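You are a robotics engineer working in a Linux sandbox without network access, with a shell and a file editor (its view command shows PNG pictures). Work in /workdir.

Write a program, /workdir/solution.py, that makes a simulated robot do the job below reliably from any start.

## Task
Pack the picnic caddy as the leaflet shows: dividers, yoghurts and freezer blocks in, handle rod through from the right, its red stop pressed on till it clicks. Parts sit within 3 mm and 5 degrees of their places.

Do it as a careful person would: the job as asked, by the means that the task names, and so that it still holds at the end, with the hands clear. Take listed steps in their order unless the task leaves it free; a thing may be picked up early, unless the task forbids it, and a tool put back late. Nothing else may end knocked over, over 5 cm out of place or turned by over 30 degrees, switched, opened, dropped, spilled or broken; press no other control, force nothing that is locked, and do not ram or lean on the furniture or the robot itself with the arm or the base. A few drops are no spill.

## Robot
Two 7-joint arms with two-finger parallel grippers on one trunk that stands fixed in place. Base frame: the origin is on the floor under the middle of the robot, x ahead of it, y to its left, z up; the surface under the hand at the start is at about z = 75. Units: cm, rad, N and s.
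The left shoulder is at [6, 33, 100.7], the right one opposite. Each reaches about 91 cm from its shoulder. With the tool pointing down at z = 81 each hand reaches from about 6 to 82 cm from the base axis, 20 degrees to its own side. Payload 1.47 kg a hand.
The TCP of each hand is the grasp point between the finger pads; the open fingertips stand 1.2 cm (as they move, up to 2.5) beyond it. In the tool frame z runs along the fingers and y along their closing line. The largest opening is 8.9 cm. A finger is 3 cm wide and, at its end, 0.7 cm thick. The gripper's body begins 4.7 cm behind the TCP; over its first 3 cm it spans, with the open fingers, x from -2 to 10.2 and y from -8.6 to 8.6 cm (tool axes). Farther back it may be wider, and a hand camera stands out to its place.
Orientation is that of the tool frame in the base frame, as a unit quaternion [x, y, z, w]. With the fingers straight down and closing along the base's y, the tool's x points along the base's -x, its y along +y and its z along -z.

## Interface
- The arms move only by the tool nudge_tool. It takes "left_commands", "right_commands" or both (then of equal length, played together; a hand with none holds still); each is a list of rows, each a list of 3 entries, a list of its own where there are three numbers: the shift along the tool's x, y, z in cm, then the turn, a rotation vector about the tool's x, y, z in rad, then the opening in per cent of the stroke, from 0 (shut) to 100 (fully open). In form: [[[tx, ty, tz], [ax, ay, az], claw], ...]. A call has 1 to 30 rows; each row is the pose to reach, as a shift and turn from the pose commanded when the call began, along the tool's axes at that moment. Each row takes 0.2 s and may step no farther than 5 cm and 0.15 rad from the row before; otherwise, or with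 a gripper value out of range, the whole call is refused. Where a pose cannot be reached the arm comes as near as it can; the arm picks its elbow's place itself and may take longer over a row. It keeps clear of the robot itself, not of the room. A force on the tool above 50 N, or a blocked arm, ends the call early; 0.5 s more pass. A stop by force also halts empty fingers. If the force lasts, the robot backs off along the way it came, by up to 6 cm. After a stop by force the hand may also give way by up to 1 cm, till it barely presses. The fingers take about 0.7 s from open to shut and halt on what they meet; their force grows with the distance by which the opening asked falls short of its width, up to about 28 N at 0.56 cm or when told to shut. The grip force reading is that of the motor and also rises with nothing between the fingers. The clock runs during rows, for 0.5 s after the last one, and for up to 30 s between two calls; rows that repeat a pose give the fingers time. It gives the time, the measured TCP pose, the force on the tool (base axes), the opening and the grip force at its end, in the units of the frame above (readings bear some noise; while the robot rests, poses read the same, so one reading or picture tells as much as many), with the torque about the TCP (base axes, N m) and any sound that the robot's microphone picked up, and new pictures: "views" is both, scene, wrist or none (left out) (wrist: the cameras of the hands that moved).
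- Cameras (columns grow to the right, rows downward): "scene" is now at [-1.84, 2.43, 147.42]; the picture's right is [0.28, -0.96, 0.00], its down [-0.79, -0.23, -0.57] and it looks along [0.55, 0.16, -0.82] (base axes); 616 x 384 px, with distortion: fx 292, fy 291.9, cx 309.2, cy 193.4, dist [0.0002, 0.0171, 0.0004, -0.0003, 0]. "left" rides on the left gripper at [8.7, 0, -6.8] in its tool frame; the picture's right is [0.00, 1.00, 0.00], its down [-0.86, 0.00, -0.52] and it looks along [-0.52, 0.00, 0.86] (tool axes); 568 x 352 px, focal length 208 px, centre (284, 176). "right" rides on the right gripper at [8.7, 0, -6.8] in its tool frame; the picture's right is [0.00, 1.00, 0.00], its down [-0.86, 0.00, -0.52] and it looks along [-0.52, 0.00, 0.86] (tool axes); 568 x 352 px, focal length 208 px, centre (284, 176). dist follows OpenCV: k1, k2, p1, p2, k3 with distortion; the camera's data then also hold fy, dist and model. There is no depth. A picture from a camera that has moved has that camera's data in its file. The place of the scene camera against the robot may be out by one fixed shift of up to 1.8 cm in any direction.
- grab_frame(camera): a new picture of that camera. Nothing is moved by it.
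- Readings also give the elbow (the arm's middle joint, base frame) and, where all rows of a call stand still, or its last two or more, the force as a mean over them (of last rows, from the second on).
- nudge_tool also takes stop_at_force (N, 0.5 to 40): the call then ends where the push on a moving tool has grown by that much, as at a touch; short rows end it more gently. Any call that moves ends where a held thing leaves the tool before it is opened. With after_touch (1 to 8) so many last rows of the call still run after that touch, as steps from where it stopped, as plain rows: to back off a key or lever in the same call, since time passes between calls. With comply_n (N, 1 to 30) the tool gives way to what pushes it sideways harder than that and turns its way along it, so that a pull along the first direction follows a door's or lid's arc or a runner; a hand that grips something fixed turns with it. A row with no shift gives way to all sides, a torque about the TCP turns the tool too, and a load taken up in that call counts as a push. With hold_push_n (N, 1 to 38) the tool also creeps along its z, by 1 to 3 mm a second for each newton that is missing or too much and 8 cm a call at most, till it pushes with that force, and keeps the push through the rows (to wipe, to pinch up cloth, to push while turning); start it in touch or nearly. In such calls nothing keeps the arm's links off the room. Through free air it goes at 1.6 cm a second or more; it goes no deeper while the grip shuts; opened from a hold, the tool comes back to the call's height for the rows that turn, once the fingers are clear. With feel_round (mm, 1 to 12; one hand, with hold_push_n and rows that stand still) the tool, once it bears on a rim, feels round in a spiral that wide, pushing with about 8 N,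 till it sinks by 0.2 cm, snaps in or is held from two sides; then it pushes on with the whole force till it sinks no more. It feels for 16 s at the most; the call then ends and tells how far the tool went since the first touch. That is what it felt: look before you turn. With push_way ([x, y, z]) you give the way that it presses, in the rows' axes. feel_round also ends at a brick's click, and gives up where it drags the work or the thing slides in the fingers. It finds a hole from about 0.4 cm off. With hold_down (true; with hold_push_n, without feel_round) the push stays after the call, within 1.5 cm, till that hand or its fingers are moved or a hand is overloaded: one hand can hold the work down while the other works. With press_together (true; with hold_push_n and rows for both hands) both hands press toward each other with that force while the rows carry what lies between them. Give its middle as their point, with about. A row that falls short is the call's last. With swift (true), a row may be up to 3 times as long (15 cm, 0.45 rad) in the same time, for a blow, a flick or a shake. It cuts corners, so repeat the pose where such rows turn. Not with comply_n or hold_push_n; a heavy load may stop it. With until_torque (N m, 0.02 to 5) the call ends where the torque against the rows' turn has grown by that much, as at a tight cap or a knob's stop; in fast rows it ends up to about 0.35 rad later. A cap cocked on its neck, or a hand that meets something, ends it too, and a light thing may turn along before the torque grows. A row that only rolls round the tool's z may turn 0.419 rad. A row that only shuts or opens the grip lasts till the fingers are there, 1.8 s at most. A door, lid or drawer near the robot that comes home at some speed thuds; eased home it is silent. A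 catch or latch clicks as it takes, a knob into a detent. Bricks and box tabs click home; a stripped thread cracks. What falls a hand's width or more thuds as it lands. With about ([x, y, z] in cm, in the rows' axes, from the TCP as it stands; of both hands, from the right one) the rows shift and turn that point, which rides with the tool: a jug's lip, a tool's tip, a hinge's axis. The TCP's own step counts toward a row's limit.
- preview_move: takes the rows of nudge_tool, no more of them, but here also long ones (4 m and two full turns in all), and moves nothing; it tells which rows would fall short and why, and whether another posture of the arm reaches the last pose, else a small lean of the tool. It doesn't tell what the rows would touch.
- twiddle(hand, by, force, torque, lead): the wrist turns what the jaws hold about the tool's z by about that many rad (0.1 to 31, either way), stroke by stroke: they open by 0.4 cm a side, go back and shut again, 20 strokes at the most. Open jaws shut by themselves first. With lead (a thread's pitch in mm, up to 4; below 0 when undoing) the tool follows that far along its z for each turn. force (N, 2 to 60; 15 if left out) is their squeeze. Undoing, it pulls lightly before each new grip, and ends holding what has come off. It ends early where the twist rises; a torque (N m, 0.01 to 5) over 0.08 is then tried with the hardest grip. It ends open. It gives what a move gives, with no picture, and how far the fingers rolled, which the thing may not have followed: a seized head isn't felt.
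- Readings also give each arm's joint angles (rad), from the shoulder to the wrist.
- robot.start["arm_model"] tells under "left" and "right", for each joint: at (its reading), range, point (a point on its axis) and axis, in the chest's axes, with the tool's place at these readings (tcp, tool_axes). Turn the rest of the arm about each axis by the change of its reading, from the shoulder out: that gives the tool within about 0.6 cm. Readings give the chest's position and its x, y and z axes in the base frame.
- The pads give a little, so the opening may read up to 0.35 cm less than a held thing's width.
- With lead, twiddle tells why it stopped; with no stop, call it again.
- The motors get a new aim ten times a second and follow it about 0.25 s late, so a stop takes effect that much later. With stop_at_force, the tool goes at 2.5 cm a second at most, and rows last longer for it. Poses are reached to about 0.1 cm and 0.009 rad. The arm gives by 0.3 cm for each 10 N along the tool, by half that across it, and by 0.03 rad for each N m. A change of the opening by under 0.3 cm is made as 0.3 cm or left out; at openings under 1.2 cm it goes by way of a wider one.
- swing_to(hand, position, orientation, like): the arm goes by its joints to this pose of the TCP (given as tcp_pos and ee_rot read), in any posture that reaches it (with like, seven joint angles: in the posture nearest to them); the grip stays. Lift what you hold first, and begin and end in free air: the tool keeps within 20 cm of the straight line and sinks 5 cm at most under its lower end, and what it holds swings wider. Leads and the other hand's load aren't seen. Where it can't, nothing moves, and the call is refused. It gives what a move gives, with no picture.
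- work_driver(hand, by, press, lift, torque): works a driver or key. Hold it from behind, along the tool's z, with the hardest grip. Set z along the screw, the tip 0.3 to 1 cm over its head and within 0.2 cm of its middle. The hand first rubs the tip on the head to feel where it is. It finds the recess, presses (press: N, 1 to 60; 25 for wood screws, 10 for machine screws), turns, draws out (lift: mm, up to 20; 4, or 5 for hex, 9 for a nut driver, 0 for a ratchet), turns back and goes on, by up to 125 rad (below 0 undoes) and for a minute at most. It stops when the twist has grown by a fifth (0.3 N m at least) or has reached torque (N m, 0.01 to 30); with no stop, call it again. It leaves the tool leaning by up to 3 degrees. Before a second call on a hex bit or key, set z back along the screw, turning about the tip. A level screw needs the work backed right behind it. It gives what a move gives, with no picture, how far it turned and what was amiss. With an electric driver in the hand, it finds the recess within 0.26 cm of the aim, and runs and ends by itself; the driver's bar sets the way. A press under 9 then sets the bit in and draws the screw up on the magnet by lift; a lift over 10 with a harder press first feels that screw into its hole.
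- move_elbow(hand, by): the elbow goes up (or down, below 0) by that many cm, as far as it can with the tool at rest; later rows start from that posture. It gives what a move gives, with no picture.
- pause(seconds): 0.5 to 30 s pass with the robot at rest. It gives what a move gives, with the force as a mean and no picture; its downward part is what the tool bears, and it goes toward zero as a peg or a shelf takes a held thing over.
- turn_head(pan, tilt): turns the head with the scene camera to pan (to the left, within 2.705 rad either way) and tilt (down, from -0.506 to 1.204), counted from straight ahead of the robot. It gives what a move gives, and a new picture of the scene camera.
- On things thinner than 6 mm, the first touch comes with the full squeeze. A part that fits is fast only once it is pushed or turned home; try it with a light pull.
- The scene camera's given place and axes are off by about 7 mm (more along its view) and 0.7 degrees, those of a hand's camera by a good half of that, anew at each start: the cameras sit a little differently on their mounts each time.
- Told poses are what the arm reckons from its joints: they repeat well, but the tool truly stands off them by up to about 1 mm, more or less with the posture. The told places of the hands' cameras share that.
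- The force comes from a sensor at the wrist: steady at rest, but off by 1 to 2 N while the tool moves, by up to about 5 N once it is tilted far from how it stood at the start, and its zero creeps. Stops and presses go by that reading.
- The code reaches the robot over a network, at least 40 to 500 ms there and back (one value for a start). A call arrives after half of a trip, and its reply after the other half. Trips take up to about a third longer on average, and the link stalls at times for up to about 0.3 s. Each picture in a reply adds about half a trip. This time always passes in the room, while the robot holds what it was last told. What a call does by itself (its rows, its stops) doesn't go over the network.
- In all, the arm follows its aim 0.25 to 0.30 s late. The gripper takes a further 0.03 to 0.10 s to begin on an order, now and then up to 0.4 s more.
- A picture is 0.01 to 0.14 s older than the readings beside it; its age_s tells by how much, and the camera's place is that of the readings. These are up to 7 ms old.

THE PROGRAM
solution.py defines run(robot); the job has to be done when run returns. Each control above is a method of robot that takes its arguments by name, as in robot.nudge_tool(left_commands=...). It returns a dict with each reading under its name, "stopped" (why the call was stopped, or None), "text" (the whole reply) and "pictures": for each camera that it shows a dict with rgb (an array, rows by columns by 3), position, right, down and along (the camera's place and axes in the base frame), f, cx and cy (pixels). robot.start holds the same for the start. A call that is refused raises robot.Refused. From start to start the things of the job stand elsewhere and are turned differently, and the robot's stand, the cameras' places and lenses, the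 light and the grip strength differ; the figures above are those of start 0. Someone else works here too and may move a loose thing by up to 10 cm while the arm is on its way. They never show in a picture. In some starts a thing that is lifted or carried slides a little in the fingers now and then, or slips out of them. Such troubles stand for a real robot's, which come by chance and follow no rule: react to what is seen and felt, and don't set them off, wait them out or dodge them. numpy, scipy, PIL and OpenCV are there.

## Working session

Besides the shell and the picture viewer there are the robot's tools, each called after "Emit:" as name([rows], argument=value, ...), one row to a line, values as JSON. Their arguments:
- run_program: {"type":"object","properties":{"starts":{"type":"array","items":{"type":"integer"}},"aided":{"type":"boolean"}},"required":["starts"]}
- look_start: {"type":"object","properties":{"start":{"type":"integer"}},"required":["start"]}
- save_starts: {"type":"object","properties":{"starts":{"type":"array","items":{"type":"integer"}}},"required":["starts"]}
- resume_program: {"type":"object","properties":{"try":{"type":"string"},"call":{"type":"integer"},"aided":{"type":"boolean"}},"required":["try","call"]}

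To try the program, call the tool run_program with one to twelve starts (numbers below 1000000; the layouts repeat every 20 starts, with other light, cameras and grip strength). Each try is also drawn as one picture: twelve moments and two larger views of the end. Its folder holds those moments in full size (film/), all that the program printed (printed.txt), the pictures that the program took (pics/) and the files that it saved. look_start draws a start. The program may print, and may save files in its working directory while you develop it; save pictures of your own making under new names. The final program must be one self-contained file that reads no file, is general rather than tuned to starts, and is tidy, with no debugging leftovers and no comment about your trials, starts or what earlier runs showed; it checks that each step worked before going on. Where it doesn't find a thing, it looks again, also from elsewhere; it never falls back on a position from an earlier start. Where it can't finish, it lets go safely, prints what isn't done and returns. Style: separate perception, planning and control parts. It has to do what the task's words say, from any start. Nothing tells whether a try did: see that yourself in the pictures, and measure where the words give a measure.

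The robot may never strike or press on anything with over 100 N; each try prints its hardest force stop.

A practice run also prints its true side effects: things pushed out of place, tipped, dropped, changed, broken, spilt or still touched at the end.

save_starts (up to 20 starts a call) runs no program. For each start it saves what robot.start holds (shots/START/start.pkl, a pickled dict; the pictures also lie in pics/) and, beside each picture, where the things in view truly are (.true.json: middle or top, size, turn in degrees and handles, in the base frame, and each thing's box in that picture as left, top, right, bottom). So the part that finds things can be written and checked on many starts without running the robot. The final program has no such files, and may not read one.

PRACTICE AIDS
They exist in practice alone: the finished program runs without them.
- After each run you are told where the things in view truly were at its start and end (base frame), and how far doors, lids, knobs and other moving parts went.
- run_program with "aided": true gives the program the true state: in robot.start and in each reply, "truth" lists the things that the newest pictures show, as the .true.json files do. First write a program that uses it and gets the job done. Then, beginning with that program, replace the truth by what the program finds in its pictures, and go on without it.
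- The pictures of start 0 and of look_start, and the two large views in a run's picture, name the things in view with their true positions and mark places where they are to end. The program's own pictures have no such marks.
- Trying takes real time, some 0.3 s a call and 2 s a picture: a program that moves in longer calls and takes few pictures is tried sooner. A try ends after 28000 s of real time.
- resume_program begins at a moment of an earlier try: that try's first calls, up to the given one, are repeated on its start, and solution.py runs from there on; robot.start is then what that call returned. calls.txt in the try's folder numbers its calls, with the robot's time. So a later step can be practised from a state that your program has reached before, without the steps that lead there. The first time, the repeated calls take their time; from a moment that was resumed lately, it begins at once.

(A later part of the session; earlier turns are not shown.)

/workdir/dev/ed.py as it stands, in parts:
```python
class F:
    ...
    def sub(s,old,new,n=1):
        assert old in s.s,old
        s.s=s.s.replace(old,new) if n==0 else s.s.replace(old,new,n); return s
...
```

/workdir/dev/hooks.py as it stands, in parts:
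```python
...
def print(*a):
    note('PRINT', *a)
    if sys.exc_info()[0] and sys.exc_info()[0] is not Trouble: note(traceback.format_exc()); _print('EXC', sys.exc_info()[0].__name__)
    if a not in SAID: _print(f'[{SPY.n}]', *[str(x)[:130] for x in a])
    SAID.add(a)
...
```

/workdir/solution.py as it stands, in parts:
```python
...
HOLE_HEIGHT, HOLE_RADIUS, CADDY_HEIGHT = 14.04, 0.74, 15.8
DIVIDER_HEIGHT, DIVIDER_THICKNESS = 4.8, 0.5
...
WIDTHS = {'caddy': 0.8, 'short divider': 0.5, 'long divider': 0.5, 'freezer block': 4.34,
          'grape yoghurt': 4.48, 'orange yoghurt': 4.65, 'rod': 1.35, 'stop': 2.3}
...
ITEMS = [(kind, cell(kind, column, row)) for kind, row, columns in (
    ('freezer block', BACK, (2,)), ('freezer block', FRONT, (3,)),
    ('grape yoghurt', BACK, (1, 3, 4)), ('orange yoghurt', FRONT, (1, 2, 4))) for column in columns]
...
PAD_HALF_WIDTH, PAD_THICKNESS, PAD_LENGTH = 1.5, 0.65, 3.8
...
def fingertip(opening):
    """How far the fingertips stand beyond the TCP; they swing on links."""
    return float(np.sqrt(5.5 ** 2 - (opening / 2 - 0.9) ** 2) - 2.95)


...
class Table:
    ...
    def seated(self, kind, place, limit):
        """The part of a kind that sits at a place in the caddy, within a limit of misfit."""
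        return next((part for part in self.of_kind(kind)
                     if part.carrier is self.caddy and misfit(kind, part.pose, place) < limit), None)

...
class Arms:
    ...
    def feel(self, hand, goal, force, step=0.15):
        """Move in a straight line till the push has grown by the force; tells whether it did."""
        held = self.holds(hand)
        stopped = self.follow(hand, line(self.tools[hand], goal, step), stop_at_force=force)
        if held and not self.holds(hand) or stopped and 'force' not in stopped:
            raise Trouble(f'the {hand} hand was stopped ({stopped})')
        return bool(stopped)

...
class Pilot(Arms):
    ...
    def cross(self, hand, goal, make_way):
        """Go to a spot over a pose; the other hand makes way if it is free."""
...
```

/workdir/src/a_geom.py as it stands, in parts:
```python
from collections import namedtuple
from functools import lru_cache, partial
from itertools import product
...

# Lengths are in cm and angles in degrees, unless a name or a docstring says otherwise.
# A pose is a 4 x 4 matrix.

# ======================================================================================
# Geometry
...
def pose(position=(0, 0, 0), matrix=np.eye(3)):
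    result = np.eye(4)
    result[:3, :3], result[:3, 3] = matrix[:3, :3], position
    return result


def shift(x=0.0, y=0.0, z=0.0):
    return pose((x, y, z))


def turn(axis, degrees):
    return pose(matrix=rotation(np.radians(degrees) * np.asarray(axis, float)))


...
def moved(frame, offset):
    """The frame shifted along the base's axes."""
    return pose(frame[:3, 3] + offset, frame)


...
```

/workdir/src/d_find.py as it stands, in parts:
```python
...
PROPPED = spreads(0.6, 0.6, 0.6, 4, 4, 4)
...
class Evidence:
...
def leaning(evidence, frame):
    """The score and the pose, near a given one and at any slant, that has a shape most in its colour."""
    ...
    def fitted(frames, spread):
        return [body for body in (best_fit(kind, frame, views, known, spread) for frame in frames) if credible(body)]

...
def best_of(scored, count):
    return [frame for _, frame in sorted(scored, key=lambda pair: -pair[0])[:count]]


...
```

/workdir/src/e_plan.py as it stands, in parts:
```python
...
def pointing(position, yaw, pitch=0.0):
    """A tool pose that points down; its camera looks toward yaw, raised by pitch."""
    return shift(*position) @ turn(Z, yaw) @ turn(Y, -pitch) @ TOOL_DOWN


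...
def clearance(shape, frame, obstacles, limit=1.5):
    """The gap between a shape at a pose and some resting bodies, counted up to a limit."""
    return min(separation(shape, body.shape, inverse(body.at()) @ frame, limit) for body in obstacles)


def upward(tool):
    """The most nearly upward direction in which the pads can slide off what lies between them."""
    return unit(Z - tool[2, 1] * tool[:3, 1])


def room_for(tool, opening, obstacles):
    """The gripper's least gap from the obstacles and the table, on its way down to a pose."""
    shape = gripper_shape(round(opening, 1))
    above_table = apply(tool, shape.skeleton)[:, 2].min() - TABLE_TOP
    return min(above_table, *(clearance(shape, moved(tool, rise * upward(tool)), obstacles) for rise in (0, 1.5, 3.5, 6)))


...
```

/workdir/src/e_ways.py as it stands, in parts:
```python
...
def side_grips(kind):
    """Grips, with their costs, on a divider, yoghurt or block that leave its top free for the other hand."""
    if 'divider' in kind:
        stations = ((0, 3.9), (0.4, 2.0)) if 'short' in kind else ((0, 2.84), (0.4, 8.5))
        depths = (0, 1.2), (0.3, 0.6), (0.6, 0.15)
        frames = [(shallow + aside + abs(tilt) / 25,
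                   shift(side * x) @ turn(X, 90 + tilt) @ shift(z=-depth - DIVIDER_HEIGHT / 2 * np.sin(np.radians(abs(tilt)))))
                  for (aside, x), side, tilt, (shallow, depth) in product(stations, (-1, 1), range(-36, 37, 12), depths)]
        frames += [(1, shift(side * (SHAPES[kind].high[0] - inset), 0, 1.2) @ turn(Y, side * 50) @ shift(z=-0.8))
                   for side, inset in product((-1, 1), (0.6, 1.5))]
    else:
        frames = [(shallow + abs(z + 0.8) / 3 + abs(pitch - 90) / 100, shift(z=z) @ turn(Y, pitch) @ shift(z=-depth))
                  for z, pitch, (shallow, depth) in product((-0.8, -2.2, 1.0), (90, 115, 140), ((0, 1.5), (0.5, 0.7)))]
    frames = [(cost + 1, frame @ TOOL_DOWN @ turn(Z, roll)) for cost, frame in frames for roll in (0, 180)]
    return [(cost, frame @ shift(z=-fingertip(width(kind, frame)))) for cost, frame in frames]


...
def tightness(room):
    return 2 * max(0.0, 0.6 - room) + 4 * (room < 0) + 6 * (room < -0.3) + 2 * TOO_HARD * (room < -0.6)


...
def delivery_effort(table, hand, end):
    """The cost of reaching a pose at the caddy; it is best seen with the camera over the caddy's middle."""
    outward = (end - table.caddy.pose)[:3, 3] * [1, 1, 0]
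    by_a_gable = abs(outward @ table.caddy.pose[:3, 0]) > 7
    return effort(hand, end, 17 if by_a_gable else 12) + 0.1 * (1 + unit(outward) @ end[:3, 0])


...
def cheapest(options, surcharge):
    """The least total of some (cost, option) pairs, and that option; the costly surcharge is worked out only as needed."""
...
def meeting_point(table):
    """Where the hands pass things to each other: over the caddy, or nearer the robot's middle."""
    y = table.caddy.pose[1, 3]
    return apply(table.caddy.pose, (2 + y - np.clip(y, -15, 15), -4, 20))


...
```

```bash
cd /workdir && cat src/c_fit.py
```

```text
# ======================================================================================
# Perception: cameras and model fitting
# ======================================================================================

HANDS = ('left', 'right')
OPPONENT = np.array([[0.33, 0.34, 0.33], [0.8, -0.8, 0.0], [0.4, 0.4, -0.8]], 'f4')

# Hue and its tolerance, then the least and the greatest depth of colour, against the table's white.
TINTS = {
    'tray': (150, 30, 0.07, 0.28),
    'caddy': (-63, 9, 0.27, 0.75),
    'label': (-130, 30, 0.14, 1.0),
    'short divider': (-72, 10, 0.14, 0.40),
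    'long divider': (-72, 10, 0.14, 0.40),
    'freezer block': (148, 16, 0.28, 2.0),
    'grape yoghurt': (24, 38, 0.14, 2.0),
    'orange yoghurt': (-59, 21, 0.22, 2.0),
    'rod': (-43, 12, 0.22, 0.65),
    'stop': (-6, 12, 0.5, 2.0),
}


class Mount:
    """What is known of one camera: the error of its told place, and its colour cast."""

    def __init__(self, spread):
        self.error = np.eye(4)
        self.spread = np.array(spread, float)
        self.gains = np.ones(3, 'f4')


class View:
    """One picture, with the camera's pose and the state of both hands."""

    def __init__(self, name, picture, mount, tools, openings, elbows):
        self.name, self.mount, self.tools = name, mount, tools
        self.rgb = np.asarray(picture['rgb'])
        axes = np.array([picture[key] for key in ('right', 'down', 'along')], float).T
        self.told = pose(picture['position'], Rotation.from_matrix(axes).as_matrix())
        self.focal = np.array([picture['f'], picture.get('fy', picture['f'])], float)
        self.centre = np.array([picture['cx'], picture['cy']], float) - 0.5
        if picture.get('dist') is not None:
            lens = np.array([[self.focal[0], 0, self.centre[0]], [0, self.focal[1], self.centre[1]], [0, 0, 1]])
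            self.rgb = cv2.undistort(self.rgb, lens, np.array(picture['dist'], float))
        self.size = np.array(self.rgb.shape[1::-1])
        self.colours = self.rgb.astype('f4') @ OPPONENT.T
        self.wobble, self.likenesses = np.eye(4), {}
        self.arms = [(arm_solids(tools[hand], openings[hand], elbows[hand], hand != name), tools[hand])
                     for hand in HANDS]

    @property
    def camera(self):
        return self.told @ self.mount.error @ self.wobble

    def project(self, points):
        """Pixels of points in the base frame, and whether they fall inside the picture."""
        local = apply(inverse(self.camera), points)
        pixels = local[..., :2] / np.maximum(local[..., 2:], 0.1) * self.focal + self.centre
        inside = (local[..., 2] > 1) & ((pixels > 3) & (pixels < self.size - 4)).all(-1)
        return pixels, inside

    def rays(self, pixels):
        local = (np.asarray(pixels, float) - self.centre) / self.focal
        return np.concatenate([local, np.ones_like(local[..., :1])], -1) @ self.camera[:3, :3].T

    def likeness(self, kind):
        """How much each pixel has the colour of a kind of thing, from 0 to 1."""
        if kind not in self.likenesses:
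            logs = np.log(cv2.GaussianBlur(self.rgb.astype('f4'), (0, 0), 0.7) * self.mount.gains + 12)
            red, blue = logs[..., 0] - logs[..., 1], logs[..., 2] - logs[..., 1]
            hue, tolerance, least, greatest = TINTS[kind]
            depth = np.hypot(red, blue)
            margins = ((tolerance - np.abs(wrap(np.degrees(np.arctan2(blue, red)) - hue))) / 6,
                       (depth - least) / 0.05, (greatest - depth) / 0.1)
            self.likenesses[kind] = np.clip(np.minimum.reduce(margins) + 0.5, 0, 1)
        return self.likenesses[kind]

    def on_level(self, pixels, height):
        """Where the pixels' rays meet a horizontal plane."""
        rays, eye = self.rays(pixels), self.camera[:3, 3]
        return eye + rays * ((height - eye[2]) / np.minimum(rays[..., 2:], -1e-3))


class Body:
    """A thing with a pose: in the base frame, a hand's tool frame or another body's frame."""

    def __init__(self, kind, frame, carrier=None):
        self.kind, self.shape, self.pose, self.carrier = kind, SHAPES[kind], frame, carrier
        self.origin = frame
        self.support, self.tint, self.shown = 0.0, 0.0, False
        self.doubts, self.corrections = 0, 0

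    def at(self, tools=None):
        """The pose in the base frame, with the hands at these poses."""
        if self.carrier in HANDS:
            return tools[self.carrier] @ self.pose
        return self.carrier.at(tools) @ self.pose if self.carrier else self.pose

    def stiffness(self, spread):
        """Inverse covariance in the body's axes, of a spread in its carrier's axes.

        A held body turns about the pads, any other about its own origin. A round one keeps its spin.
        """
        pivot = PAD_MIDDLE if self.carrier in HANDS else self.pose[:3, 3]
        rates = adjoint(shift(*-pivot) @ self.pose) / spread[:, None]
        return rates.T @ rates + np.diag([0, 0, 0, 0, 0, 1e7 * bool(self.shape.profile)])


def sample(image, pixels, method=cv2.INTER_LINEAR):
    pixels = pixels.astype('f4')
    return cv2.remap(image, pixels[..., 0], pixels[..., 1], method)


def holder(body):
    """The hand that carries a body, if any."""
    return holder(body.carrier) if isinstance(body.carrier, Body) else body.carrier


def hidden(view, points, others, margin=0.08):
    """Which points in the base frame lie behind an arm or one of the bodies."""
    result = np.zeros(len(points), bool)
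    eye = view.camera[:3, 3]
    for solids, frame in view.arms + [(body.shape, body.at(view.tools)) for body in others]:
        back = inverse(frame)
        local_eye, local = apply(back, eye), apply(back, points)
        near = ~result & solids.may_block(local_eye, local)
        if near.any():
            result[near] = solids.blocks(local_eye, local[near], margin)
    return result


class Trace:
    """The edge points of a body that one view shows."""

    def __init__(self, view, body, others):
        self.view, self.body = view, body
        frame, eye = body.at(view.tools), view.camera[:3, 3]
        local_eye = apply(inverse(frame), eye)
        points, tangents = body.shape.edges(local_eye)
        keep = view.project(apply(frame, points))[1]
        keep[keep] = ~body.shape.blocks(local_eye, points[keep])
        points, tangents = points[keep], tangents[keep]
        rays = points - local_eye
        sideways = unit(np.cross(rays, tangents)) * np.linalg.norm(rays, axis=1)[:, None] / view.focal[0]
        keep = np.abs((unit(rays) * tangents).sum(1)) < 0.97
        for offset in (-2, 2):
            keep &= ~hidden(view, apply(frame, points + offset * sideways), others, 0.3)
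        covered = [body.shape.blocks(local_eye, local_eye + 3 * (rays + offset * sideways), 0.0)
                   for offset in (-0.7, 0.7)]
        tangents = np.where((covered[1] & ~covered[0])[:, None], -tangents, tangents)
        self.points, self.tangents = points[keep], tangents[keep]
        self.outline = (covered[0] != covered[1])[keep]

    def place(self):
        """Camera-frame points, pixels and pixel normals, which point outward on the outline."""
        view = self.view
        frame = inverse(view.camera) @ self.body.at(view.tools)
        local = apply(frame, self.points)
        normals = unit(np.cross(local, self.tangents @ frame[:3, :3].T)[:, :2])
        return local, local[:, :2] / local[:, 2:] * view.focal + view.centre, normals, frame

    def measure(self, reach):
        """Look along each normal for the edge; keep where it is and how distinct."""
        _, pixels, normals, _ = self.place()
        step = 0.5 if reach < 5 else 1.0
        offsets = np.arange(-np.ceil(reach / step) - 2, np.ceil(reach / step) + 3) * step
        along = normals[:, ::-1] * [1, -1]
        profile = 0
        for tap in (-1.2, 0, 1.2):
            at = ((pixels + tap * along)[:, None] + offsets[:, None] * normals[:, None]).astype('f4')
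            profile = profile + cv2.remap(self.view.colours, at[..., 0], at[..., 1], cv2.INTER_CUBIC,
                                          borderMode=cv2.BORDER_REPLICATE) / 3
        slope = np.linalg.norm(profile[:, 2:] - profile[:, :-2], axis=2) / (2 * step)
        before, middle, after = slope[:, :-2], slope[:, 1:-1], slope[:, 2:]
        peaks = np.where((middle >= before) & (middle > after), middle, 0)
        best = (peaks * np.exp(-0.5 * (offsets[2:-2] / (0.6 * reach)) ** 2)).argmax(1)
        a, b, c = (values[np.arange(len(best)), best] for values in (before, peaks, after))
        found = offsets[2:-2][best] + step * np.clip(0.5 * (a - c) / np.minimum(a - 2 * b + c, -1e-6), -0.5, 0.5)
        self.targets = pixels + found[:, None] * normals
        self.strength = b ** 2 / (b ** 2 + 8.0 ** 2)

    def linearise(self):
        """Residuals in pixels, and their rates for a small motion of the body and of the camera."""
        local, pixels, normals, frame = self.place()
        lateral = normals * self.view.focal / local[:, 2:]
        rate = np.c_[lateral, -(lateral * local[:, :2]).sum(1) / local[:, 2]]
        turned = rate @ frame[:3, :3]
        return (((self.targets - pixels) * normals).sum(1),
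                np.c_[turned, np.cross(self.points, turned)], -np.c_[rate, np.cross(local, rate)])


def spreads(x, y, z, about_x, about_y, about_z):
    return np.array([x, y, z, *np.radians([about_x, about_y, about_z])])


VIEW_WOBBLE = spreads(0.05, 0.05, 0.05, 0.1, 0.1, 0.1)
LEAST_SUPPORT, AMPLE_SUPPORT = 0.55, 0.92


def fit(views, free, others=(), mounts=(), reaches=(4, 3, 2, 2, 1.5)):
    """Move bodies, and camera mounts, till the bodies' edges lie on those in the views.

    free maps each body to how far it may be from its present pose, along and about its
    carrier's axes. Each body's support becomes the share of its outline that was found in place,
    or less where its colour is lacking.
    """
    slots = ([(body, 'pose', body.stiffness(spread)) for body, spread in free.items()]
             + [(mount, 'error', np.diag(mount.spread ** -2)) for mount in mounts]
             + [(view, 'wobble', np.diag(VIEW_WOBBLE ** -2)) for view in views])
    index = {id(owner): np.arange(6 * i, 6 * i + 6) for i, (owner, _, _) in enumerate(slots)}
    for view in views:
        view.wobble = np.eye(4)
    origins = [np.eye(4) if field == 'error' else getattr(owner, field) for owner, field, _ in slots]
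    stiffness = block_diag(*[block for _, _, block in slots])
    everything = list(dict.fromkeys([*free, *others]))
    for reach in reaches:
        traces = [Trace(view, body, [other for other in everything if other is not body])
                  for view in views for body in free]
        traces = [trace for trace in traces if len(trace.points) > 3]
        for trace in traces:
            trace.measure(reach)
        for scale in (0.6 * reach, 0.3 * reach, 0.25 * reach):
            strays = [inverse(origin) @ getattr(owner, field) for origin, (owner, field, _) in zip(origins, slots)]
            matrix = stiffness.copy()
            vector = -stiffness @ np.concatenate([np.r_[stray[:3, 3], rotvec(stray)] for stray in strays])
            for trace in traces:
                residual, by_body, by_camera = trace.linearise()
                weight = trace.strength * np.where(trace.outline, 1.0, 0.4) / (1 + (residual / scale) ** 2)
                terms = [(trace.body, by_body), (trace.view, by_camera), (trace.view.mount, by_camera),
                         (trace.body.carrier, by_body @ adjoint(inverse(trace.body.pose)))]
                columns = np.concatenate([index[id(owner)] for owner, _ in terms if id(owner) in index])
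                rates = np.hstack([rate for owner, rate in terms if id(owner) in index])
                matrix[np.ix_(columns, columns)] += rates.T @ (weight[:, None] * rates)
                vector[columns] += rates.T @ (weight * residual)
            for (owner, field, _), step in zip(slots, np.linalg.solve(matrix, vector).reshape(-1, 6)):
                setattr(owner, field, getattr(owner, field) @ pose(step[:3], rotation(step[3:])))
    for body in free:
        own = [trace for trace in traces if trace.body is body]
        body.tint, body.shown = tint(own), sum(trace.outline.sum() for trace in own) > 20
        body.support = support(own) * min(1.0, 0.4 + 4 * body.tint)
    return traces


def runs_lengthwise(shape, tangents):
    return np.abs(tangents[:, np.argmax(shape.high - shape.low)]) > 0.8


def tint(traces):
    """The share of the pixels just inside an outline that have the body's colour."""
    total, count = 0.0, 1e-6
    for trace in traces:
        _, pixels, normals, _ = trace.place()
        total += sample(trace.view.likeness(trace.body.kind), (pixels - 2 * normals)[None])[0] @ trace.outline
        count += trace.outline.sum()
    return float(total / count)


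def support(traces):
    """The share of an outline that was found in place.

    Its ends count as much as its long sides, and each view about as much as any other.
    """
    total, weight = 0.0, 1e-6
    for trace in traces:
        hits = (np.abs(trace.linearise()[0]) < 1.0) & (trace.strength > 0.15)
        lengthwise = runs_lengthwise(trace.body.shape, trace.tangents)
        for group in (hits[trace.outline & lengthwise], hits[trace.outline & ~lengthwise]):
            total += group.sum() / (len(group) + 15)
            weight += len(group) / (len(group) + 15)
    return float(total / weight)


def merit(body):
    """How well a fitted body's outline and colour agree with the views; standing on its head is less likely."""
    return body.support + 0.5 * body.tint - 0.05 * (body.pose[2, 2] < -0.9 and not holder(body))


def edge_maps(view, blur):
    """For each of eight directions, how distinct an edge across it lies within so many pixels."""
    colours = cv2.GaussianBlur(view.colours, (0, 0), 0.8)
    across, down = (cv2.Sobel(colours, -1, dx, 1 - dx, scale=0.125) for dx in (1, 0))
    whole = (across ** 2 + down ** 2).sum(2) + 1e-6
    maps = []
    for c, s, _ in ring(1, 0, 16)[:8]:
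        share = ((c * across + s * down) ** 2).sum(2)
        maps.append(cv2.dilate((share / (share + 5.0 ** 2) * (share / whole) ** 3).astype('f4'),
                               np.ones((2 * blur + 1,) * 2)))
    return np.array(maps)


def scan(views, body, others, count=3):
    """The likeliest poses of a body that slid and turned a little: on the table, or between the pads."""
    plane = shift(*PAD_MIDDLE) @ turn(X, 90) if body.carrier in HANDS else pose(body.pose[:3, 3])
    in_plane = inverse(plane) @ body.pose
    radius = np.linalg.norm(apply(in_plane, body.shape.skeleton)[:, :2], axis=1).max()
    spins = body.shape.profile and abs(in_plane[2, 2]) > 0.95
    angles = np.linspace(-24, 24, 2 * round(1.7 * radius) + 1) if not spins else [0.0]
    slides = np.stack(np.meshgrid(*[np.linspace(-2, 2, 21)] * 2, [0], indexing='ij'), -1).reshape(-1, 3)
    scores = np.zeros((len(angles), len(slides)))
    for view in views:
        trace, frame = Trace(view, body, others), body.at(view.tools) @ inverse(in_plane)
        if trace.outline.sum() < 10:
            continue
        maps = edge_maps(view, int(np.ceil(0.1 * view.focal[0] / gap(frame, view.camera)[0])))
        points, tangents = trace.points[trace.outline], trace.tangents[trace.outline]
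        lengthwise = runs_lengthwise(body.shape, tangents)
        weights = 1 / (np.where(lengthwise, lengthwise.sum(), (~lengthwise).sum()) + 15)
        for row, angle in zip(scores, angles):
            turned = frame @ turn(Z, angle) @ in_plane
            ways = view.project(apply(turned, points + 0.1 * tangents))[0] - view.project(apply(turned, points))[0]
            directions = np.round(np.arctan2(ways[:, 0], -ways[:, 1]) * 8 / np.pi).astype(int) % 8
            pixels, inside = view.project(apply(turned, points) + (slides @ frame[:3, :3].T)[:, None])
            columns, lines = np.moveaxis(np.where(inside[..., None], pixels.round(), 0).astype(int), -1, 0)
            row += (maps[directions, lines, columns] * inside) @ weights
    scores = scores.reshape(len(angles), 21, 21)
    peaks = np.argwhere(scores >= maximum_filter(scores, 5))
    return [plane @ shift(*slides[21 * i + j]) @ turn(Z, angles[k]) @ in_plane
            for k, i, j in sorted(peaks, key=lambda peak: -scores[tuple(peak)])[:count]]


def apparent_shift(views, body, frame):
    """By how many pixels a body would move in the views, at the most, if it had another pose."""
    change = inverse(body.pose) @ frame
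    points = [body.shape.low * Z, body.shape.high * Z] if body.shape.profile else np.vstack(body.shape.corners)
    shifts = [0.0]
    for view in views:
        (a, inside), (b, _) = (view.project(apply(body.at(view.tools) @ t, points)) for t in (np.eye(4), change))
        shifts += list(np.linalg.norm(a - b, axis=1)[inside])
    return max(shifts)


def try_around(views, body, origin, others, spread, margin):
    """Fit a body anew from the likeliest poses near one. A pose elsewhere has to look different, and better by a margin."""
    first = body.pose
    fits = [(merit(body) + margin, body.pose, body.support, body.tint)]
    body.pose = origin
    for body.pose in scan(views, body, others):
        fit(views, {body: spread}, others, reaches=(4, 3, 2, 1.5))
        same = np.less(gap(first, body.pose), (0.5, 3)).all()
        if body.shown and (same or apparent_shift(views, body, first) > 3):
            fits.append((merit(body) + margin * same, body.pose, body.support, body.tint))
    _, body.pose, body.support, body.tint = max(fits, key=lambda option: option[0])
    body.shown = True
```

```bash
cd /workdir && awk 'length>120{print FILENAME":"FNR": "$0}' src/*.py; python - <<'E'
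import ast,glob,re,collections
s=''.join(open(f).read() for f in sorted(glob.glob('/workdir/src/*.py')))
t=ast.parse(s)
defs=set(); uses=collections.Counter()
for n in ast.walk(t):
    if isinstance(n,(ast.FunctionDef,ast.ClassDef)): defs.add(n.name)
    if isinstance(n,ast.Name):
        if isinstance(n.ctx,ast.Load): uses[n.id]+=1
        else: defs.add(n.id)
    if isinstance(n,ast.Attribute):
        if isinstance(n.ctx,ast.Load): uses[n.attr]+=1
        else: defs.add(n.attr)
    if isinstance(n,ast.alias): defs.add(n.asname or n.name)
    if isinstance(n,ast.arg): defs.add(n.arg)
print('unused', sorted(d for d in defs if not uses[d]))
# unused locals
for fn in ast.walk(t):
    if isinstance(fn,ast.FunctionDef):
        st={n.id for n in ast.walk(fn) if isinstance(n,ast.Name) and isinstance(n.ctx,ast.Store)}|{a.arg for a in fn.args.args}
        ld={n.id for n in ast.walk(fn) if isinstance(n,ast.Name) and isinstance(n.ctx,ast.Load)}
        if st-ld-{'_','self'}: print(fn.name, st-ld-{'_','self'})
E
```

```text
src/c_fit.py:334:     """Fit a body anew from the likeliest poses near one. A pose elsewhere has to look different, and better by a margin."""
src/d_find.py:89:     """Points inside a shape at a pose, and points just beside it, with the weights that make a score of their colour."""
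src/d_find.py:216:         bodies += fitted(frames[:count + 1] + best_of([leaning(evidence, frame) for frame in frames], count + 1), PROPPED)
src/e_plan.py:126:     return min(above_table, *(clearance(shape, moved(tool, rise * upward(tool)), obstacles) for rise in (0, 1.5, 3.5, 6)))
src/e_ways.py:48:                    shift(side * x) @ turn(X, 90 + tilt) @ shift(z=-depth - DIVIDER_HEIGHT / 2 * np.sin(np.radians(abs(tilt)))))
src/e_ways.py:49:                   for (aside, x), side, tilt, (shallow, depth) in product(stations, (-1, 1), range(-36, 37, 12), depths)]
src/e_ways.py:64:     return turn(Y, -90) @ pointing((along, 0, 0), 180 * (hand == 'right'), pitch) @ shift(z=depth - fingertip(WIDTHS['rod']))
src/e_ways.py:142:             options += [(cost + delivery_effort(table, hand, target @ grip), picks, hand, grip, target) for target in targets]
src/e_ways.py:159:     """The least total of some (cost, option) pairs, and that option; the costly surcharge is worked out only as needed."""
src/e_ways.py:214:     return cheapest([(cost + delivery_effort(table, hand, table.caddy.pose @ place @ grip), place) for cost, place in places],
src/e_ways.py:234:         frames = {swing: shift(*meeting_point(table)) @ turn(Z, swing) @ pose(matrix=np.array([np.cross(side, up), side, up]))
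src/e_ways.py:275:     offsets = sorted(product((0, -0.07, 0.07), repeat=3), key=lambda o: 1.2 * abs(o[0]) + max(map(abs, o[1:])) + abs(o[1] - o[2]) / 2)
src/h_job.py:44:         askew = [kind for kind, place in ITEMS if self.table.seated(kind, place, 4) and not self.table.seated(kind, place, 1)]
src/h_job.py:375:         touch = self.table.caddy.pose @ pointing((side * (distance + PAD_HALF_WIDTH), 0, HOLE_HEIGHT + 1.0), 90 + 90 * side)
unused ['_', '__call__', 'run']
scan {'row'}
```

```bash
cd /workdir && cp -r src old/src_031 && python - <<'E'
import sys; sys.path.insert(0,'dev')
from ed import F
with F('src/a_geom.py') as f:
    f.sub('''from collections import namedtuple
''','''"""Packs the picnic caddy: dividers, freezer blocks, yoghurts, the handle rod and its stop.

Perception finds things by colour and fits their known shapes to the edges in the pictures.
Planning chooses hands, grips and paths. Control moves the arms by eye and by feel.
The job, at the end of the file, takes the leaflet's steps in order and checks each one.

Lengths are in cm and angles in degrees, unless a name or a docstring says otherwise.
A pose is a 4 x 4 matrix.
"""

from collections import namedtuple
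''')
    f.sub('''# Lengths are in cm and angles in degrees, unless a name or a docstring says otherwise.
# A pose is a 4 x 4 matrix.

''','')
with F('src/c_fit.py') as f:
    f.sub('''    """Fit a body anew from the likeliest poses near one. A pose elsewhere has to look different, and better by a margin."""''',
'''    """Fit a body anew from the likeliest poses near one.

    A pose elsewhere has to look different, and better by a margin.
    """''')
with F('src/d_find.py') as f:
    f.sub('''"""Points inside a shape at a pose, and points just beside it, with the weights that make a score of their colour."""''',
'''"""Points inside a shape at a pose and just beside it, with the weights that make a score of their colour."""''')
    f.sub('''        bodies += fitted(frames[:count + 1] + best_of([leaning(evidence, frame) for frame in frames], count + 1), PROPPED)''',
'''        slanted = best_of([leaning(evidence, frame) for frame in frames], count + 1)
        bodies += fitted(frames[:count + 1] + slanted, PROPPED)''')
with F('src/e_plan.py') as f:
    f.sub('''    return min(above_table, *(clearance(shape, moved(tool, rise * upward(tool)), obstacles) for rise in (0, 1.5, 3.5, 6)))''',
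'''    gaps = [clearance(shape, moved(tool, rise * upward(tool)), obstacles) for rise in (0, 1.5, 3.5, 6)]
    return min(above_table, *gaps)''')
with F('src/e_ways.py') as f:
    f.sub('''        frames = [(shallow + aside + abs(tilt) / 25,
                   shift(side * x) @ turn(X, 90 + tilt) @ shift(z=-depth - DIVIDER_HEIGHT / 2 * np.sin(np.radians(abs(tilt)))))
                  for (aside, x), side, tilt, (shallow, depth) in product(stations, (-1, 1), range(-36, 37, 12), depths)]
''','''        tilts = [(tilt, DIVIDER_HEIGHT / 2 * np.sin(np.radians(abs(tilt)))) for tilt in range(-36, 37, 12)]
        frames = [(shallow + aside + abs(tilt) / 25, shift(side * x) @ turn(X, 90 + tilt) @ shift(z=-depth - dip))
                  for (aside, x), side, (tilt, dip), (shallow, depth) in product(stations, (-1, 1), tilts, depths)]
''')
    f.sub('''    return turn(Y, -90) @ pointing((along, 0, 0), 180 * (hand == 'right'), pitch) @ shift(z=depth - fingertip(WIDTHS['rod']))''',
'''    fingertips = turn(Y, -90) @ pointing((along, 0, 0), 180 * (hand == 'right'), pitch)
    return fingertips @ shift(z=depth - fingertip(WIDTHS['rod']))''')
    f.sub('''            options += [(cost + delivery_effort(table, hand, target @ grip), picks, hand, grip, target) for target in targets]''',
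'''            options += [(cost + delivery_effort(table, hand, target @ grip), picks, hand, grip, target)
                        for target in targets]''')
    f.sub('''"""The least total of some (cost, option) pairs, and that option; the costly surcharge is worked out only as needed."""''',
'''"""The least total of some (cost, option) pairs, and that option; a surcharge is worked out only as needed."""''')
    f.sub('''    return cheapest([(cost + delivery_effort(table, hand, table.caddy.pose @ place @ grip), place) for cost, place in places],
                    lambda place: tightness(room_for(table.caddy.pose @ place @ grip, opening, obstacles)))''',
'''    options = [(cost + delivery_effort(table, hand, table.caddy.pose @ place @ grip), place) for cost, place in places]
    return cheapest(options, lambda place: tightness(room_for(table.caddy.pose @ place @ grip, opening, obstacles)))''')
    f.sub('''        frames = {swing: shift(*meeting_point(table)) @ turn(Z, swing) @ pose(matrix=np.array([np.cross(side, up), side, up]))
                  for swing in (0, -25, 25, -50, 50)}''',
'''        attitude = pose(matrix=np.array([np.cross(side, up), side, up]))
        frames = {swing: shift(*meeting_point(table)) @ turn(Z, swing) @ attitude for swing in (0, -25, 25, -50, 50)}''')
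    f.sub('''    offsets = sorted(product((0, -0.07, 0.07), repeat=3), key=lambda o: 1.2 * abs(o[0]) + max(map(abs, o[1:])) + abs(o[1] - o[2]) / 2)
''','''    def size(offset):
        along, a, b = offset
        return 1.2 * abs(along) + max(abs(a), abs(b)) + abs(a - b) / 2

    offsets = sorted(product((0, -0.07, 0.07), repeat=3), key=size)
''')
with F('src/h_job.py') as f:
    f.sub('''        askew = [kind for kind, place in ITEMS if self.table.seated(kind, place, 4) and not self.table.seated(kind, place, 1)]''',
'''        seated = self.table.seated
        askew = [kind for kind, place in ITEMS if seated(kind, place, 4) and not seated(kind, place, 1)]''')
    f.sub('''        touch = self.table.caddy.pose @ pointing((side * (distance + PAD_HALF_WIDTH), 0, HOLE_HEIGHT + 1.0), 90 + 90 * side)''',
'''        spot = side * (distance + PAD_HALF_WIDTH), 0, HOLE_HEIGHT + 1.0
        touch = self.table.caddy.pose @ pointing(spot, 90 + 90 * side)''')
E
awk 'length>120{print FILENAME":"FNR": "$0}' src/*.py; python dev/build.py; sed -n 1,30p solution.py; grep -n -B3 -A1 "^# =====" solution.py | grep -A2 -B3 "The kit\|Perception: cam" | head -30; python dev/build.py hooks.py
```

```text
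2475 lines
"""Packs the picnic caddy: dividers, freezer blocks, yoghurts, the handle rod and its stop.

Perception finds things by colour and fits their known shapes to the edges in the pictures.
Planning chooses hands, grips and paths. Control moves the arms by eye and by feel.
The job, at the end of the file, takes the leaflet's steps in order and checks each one.

Lengths are in cm and angles in degrees, unless a name or a docstring says otherwise.
A pose is a 4 x 4 matrix.
"""

from collections import namedtuple
from functools import lru_cache, partial
from itertools import product

import cv2
import numpy as np
from scipy.linalg import block_diag
from scipy.ndimage import maximum_filter
from scipy.spatial import ConvexHull
from scipy.spatial.transform import Rotation

# ======================================================================================
# Geometry
# ======================================================================================

X, Y, Z = np.eye(3)


class Trouble(Exception):
    """A step did not work out."""
212-
213-
214:# ======================================================================================
215-# The kit and the gripper
216:# ======================================================================================
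217-# The caddy's frame lies on the table under its middle: x to the right and y to the back,
--
366-    return Solids(gripper_corners(opening)[:None if with_camera else -1] + [WRIST, forearm])
367-
368:# ======================================================================================
369-# Perception: cameras and model fitting
370:# ======================================================================================
371-
2590 lines
```

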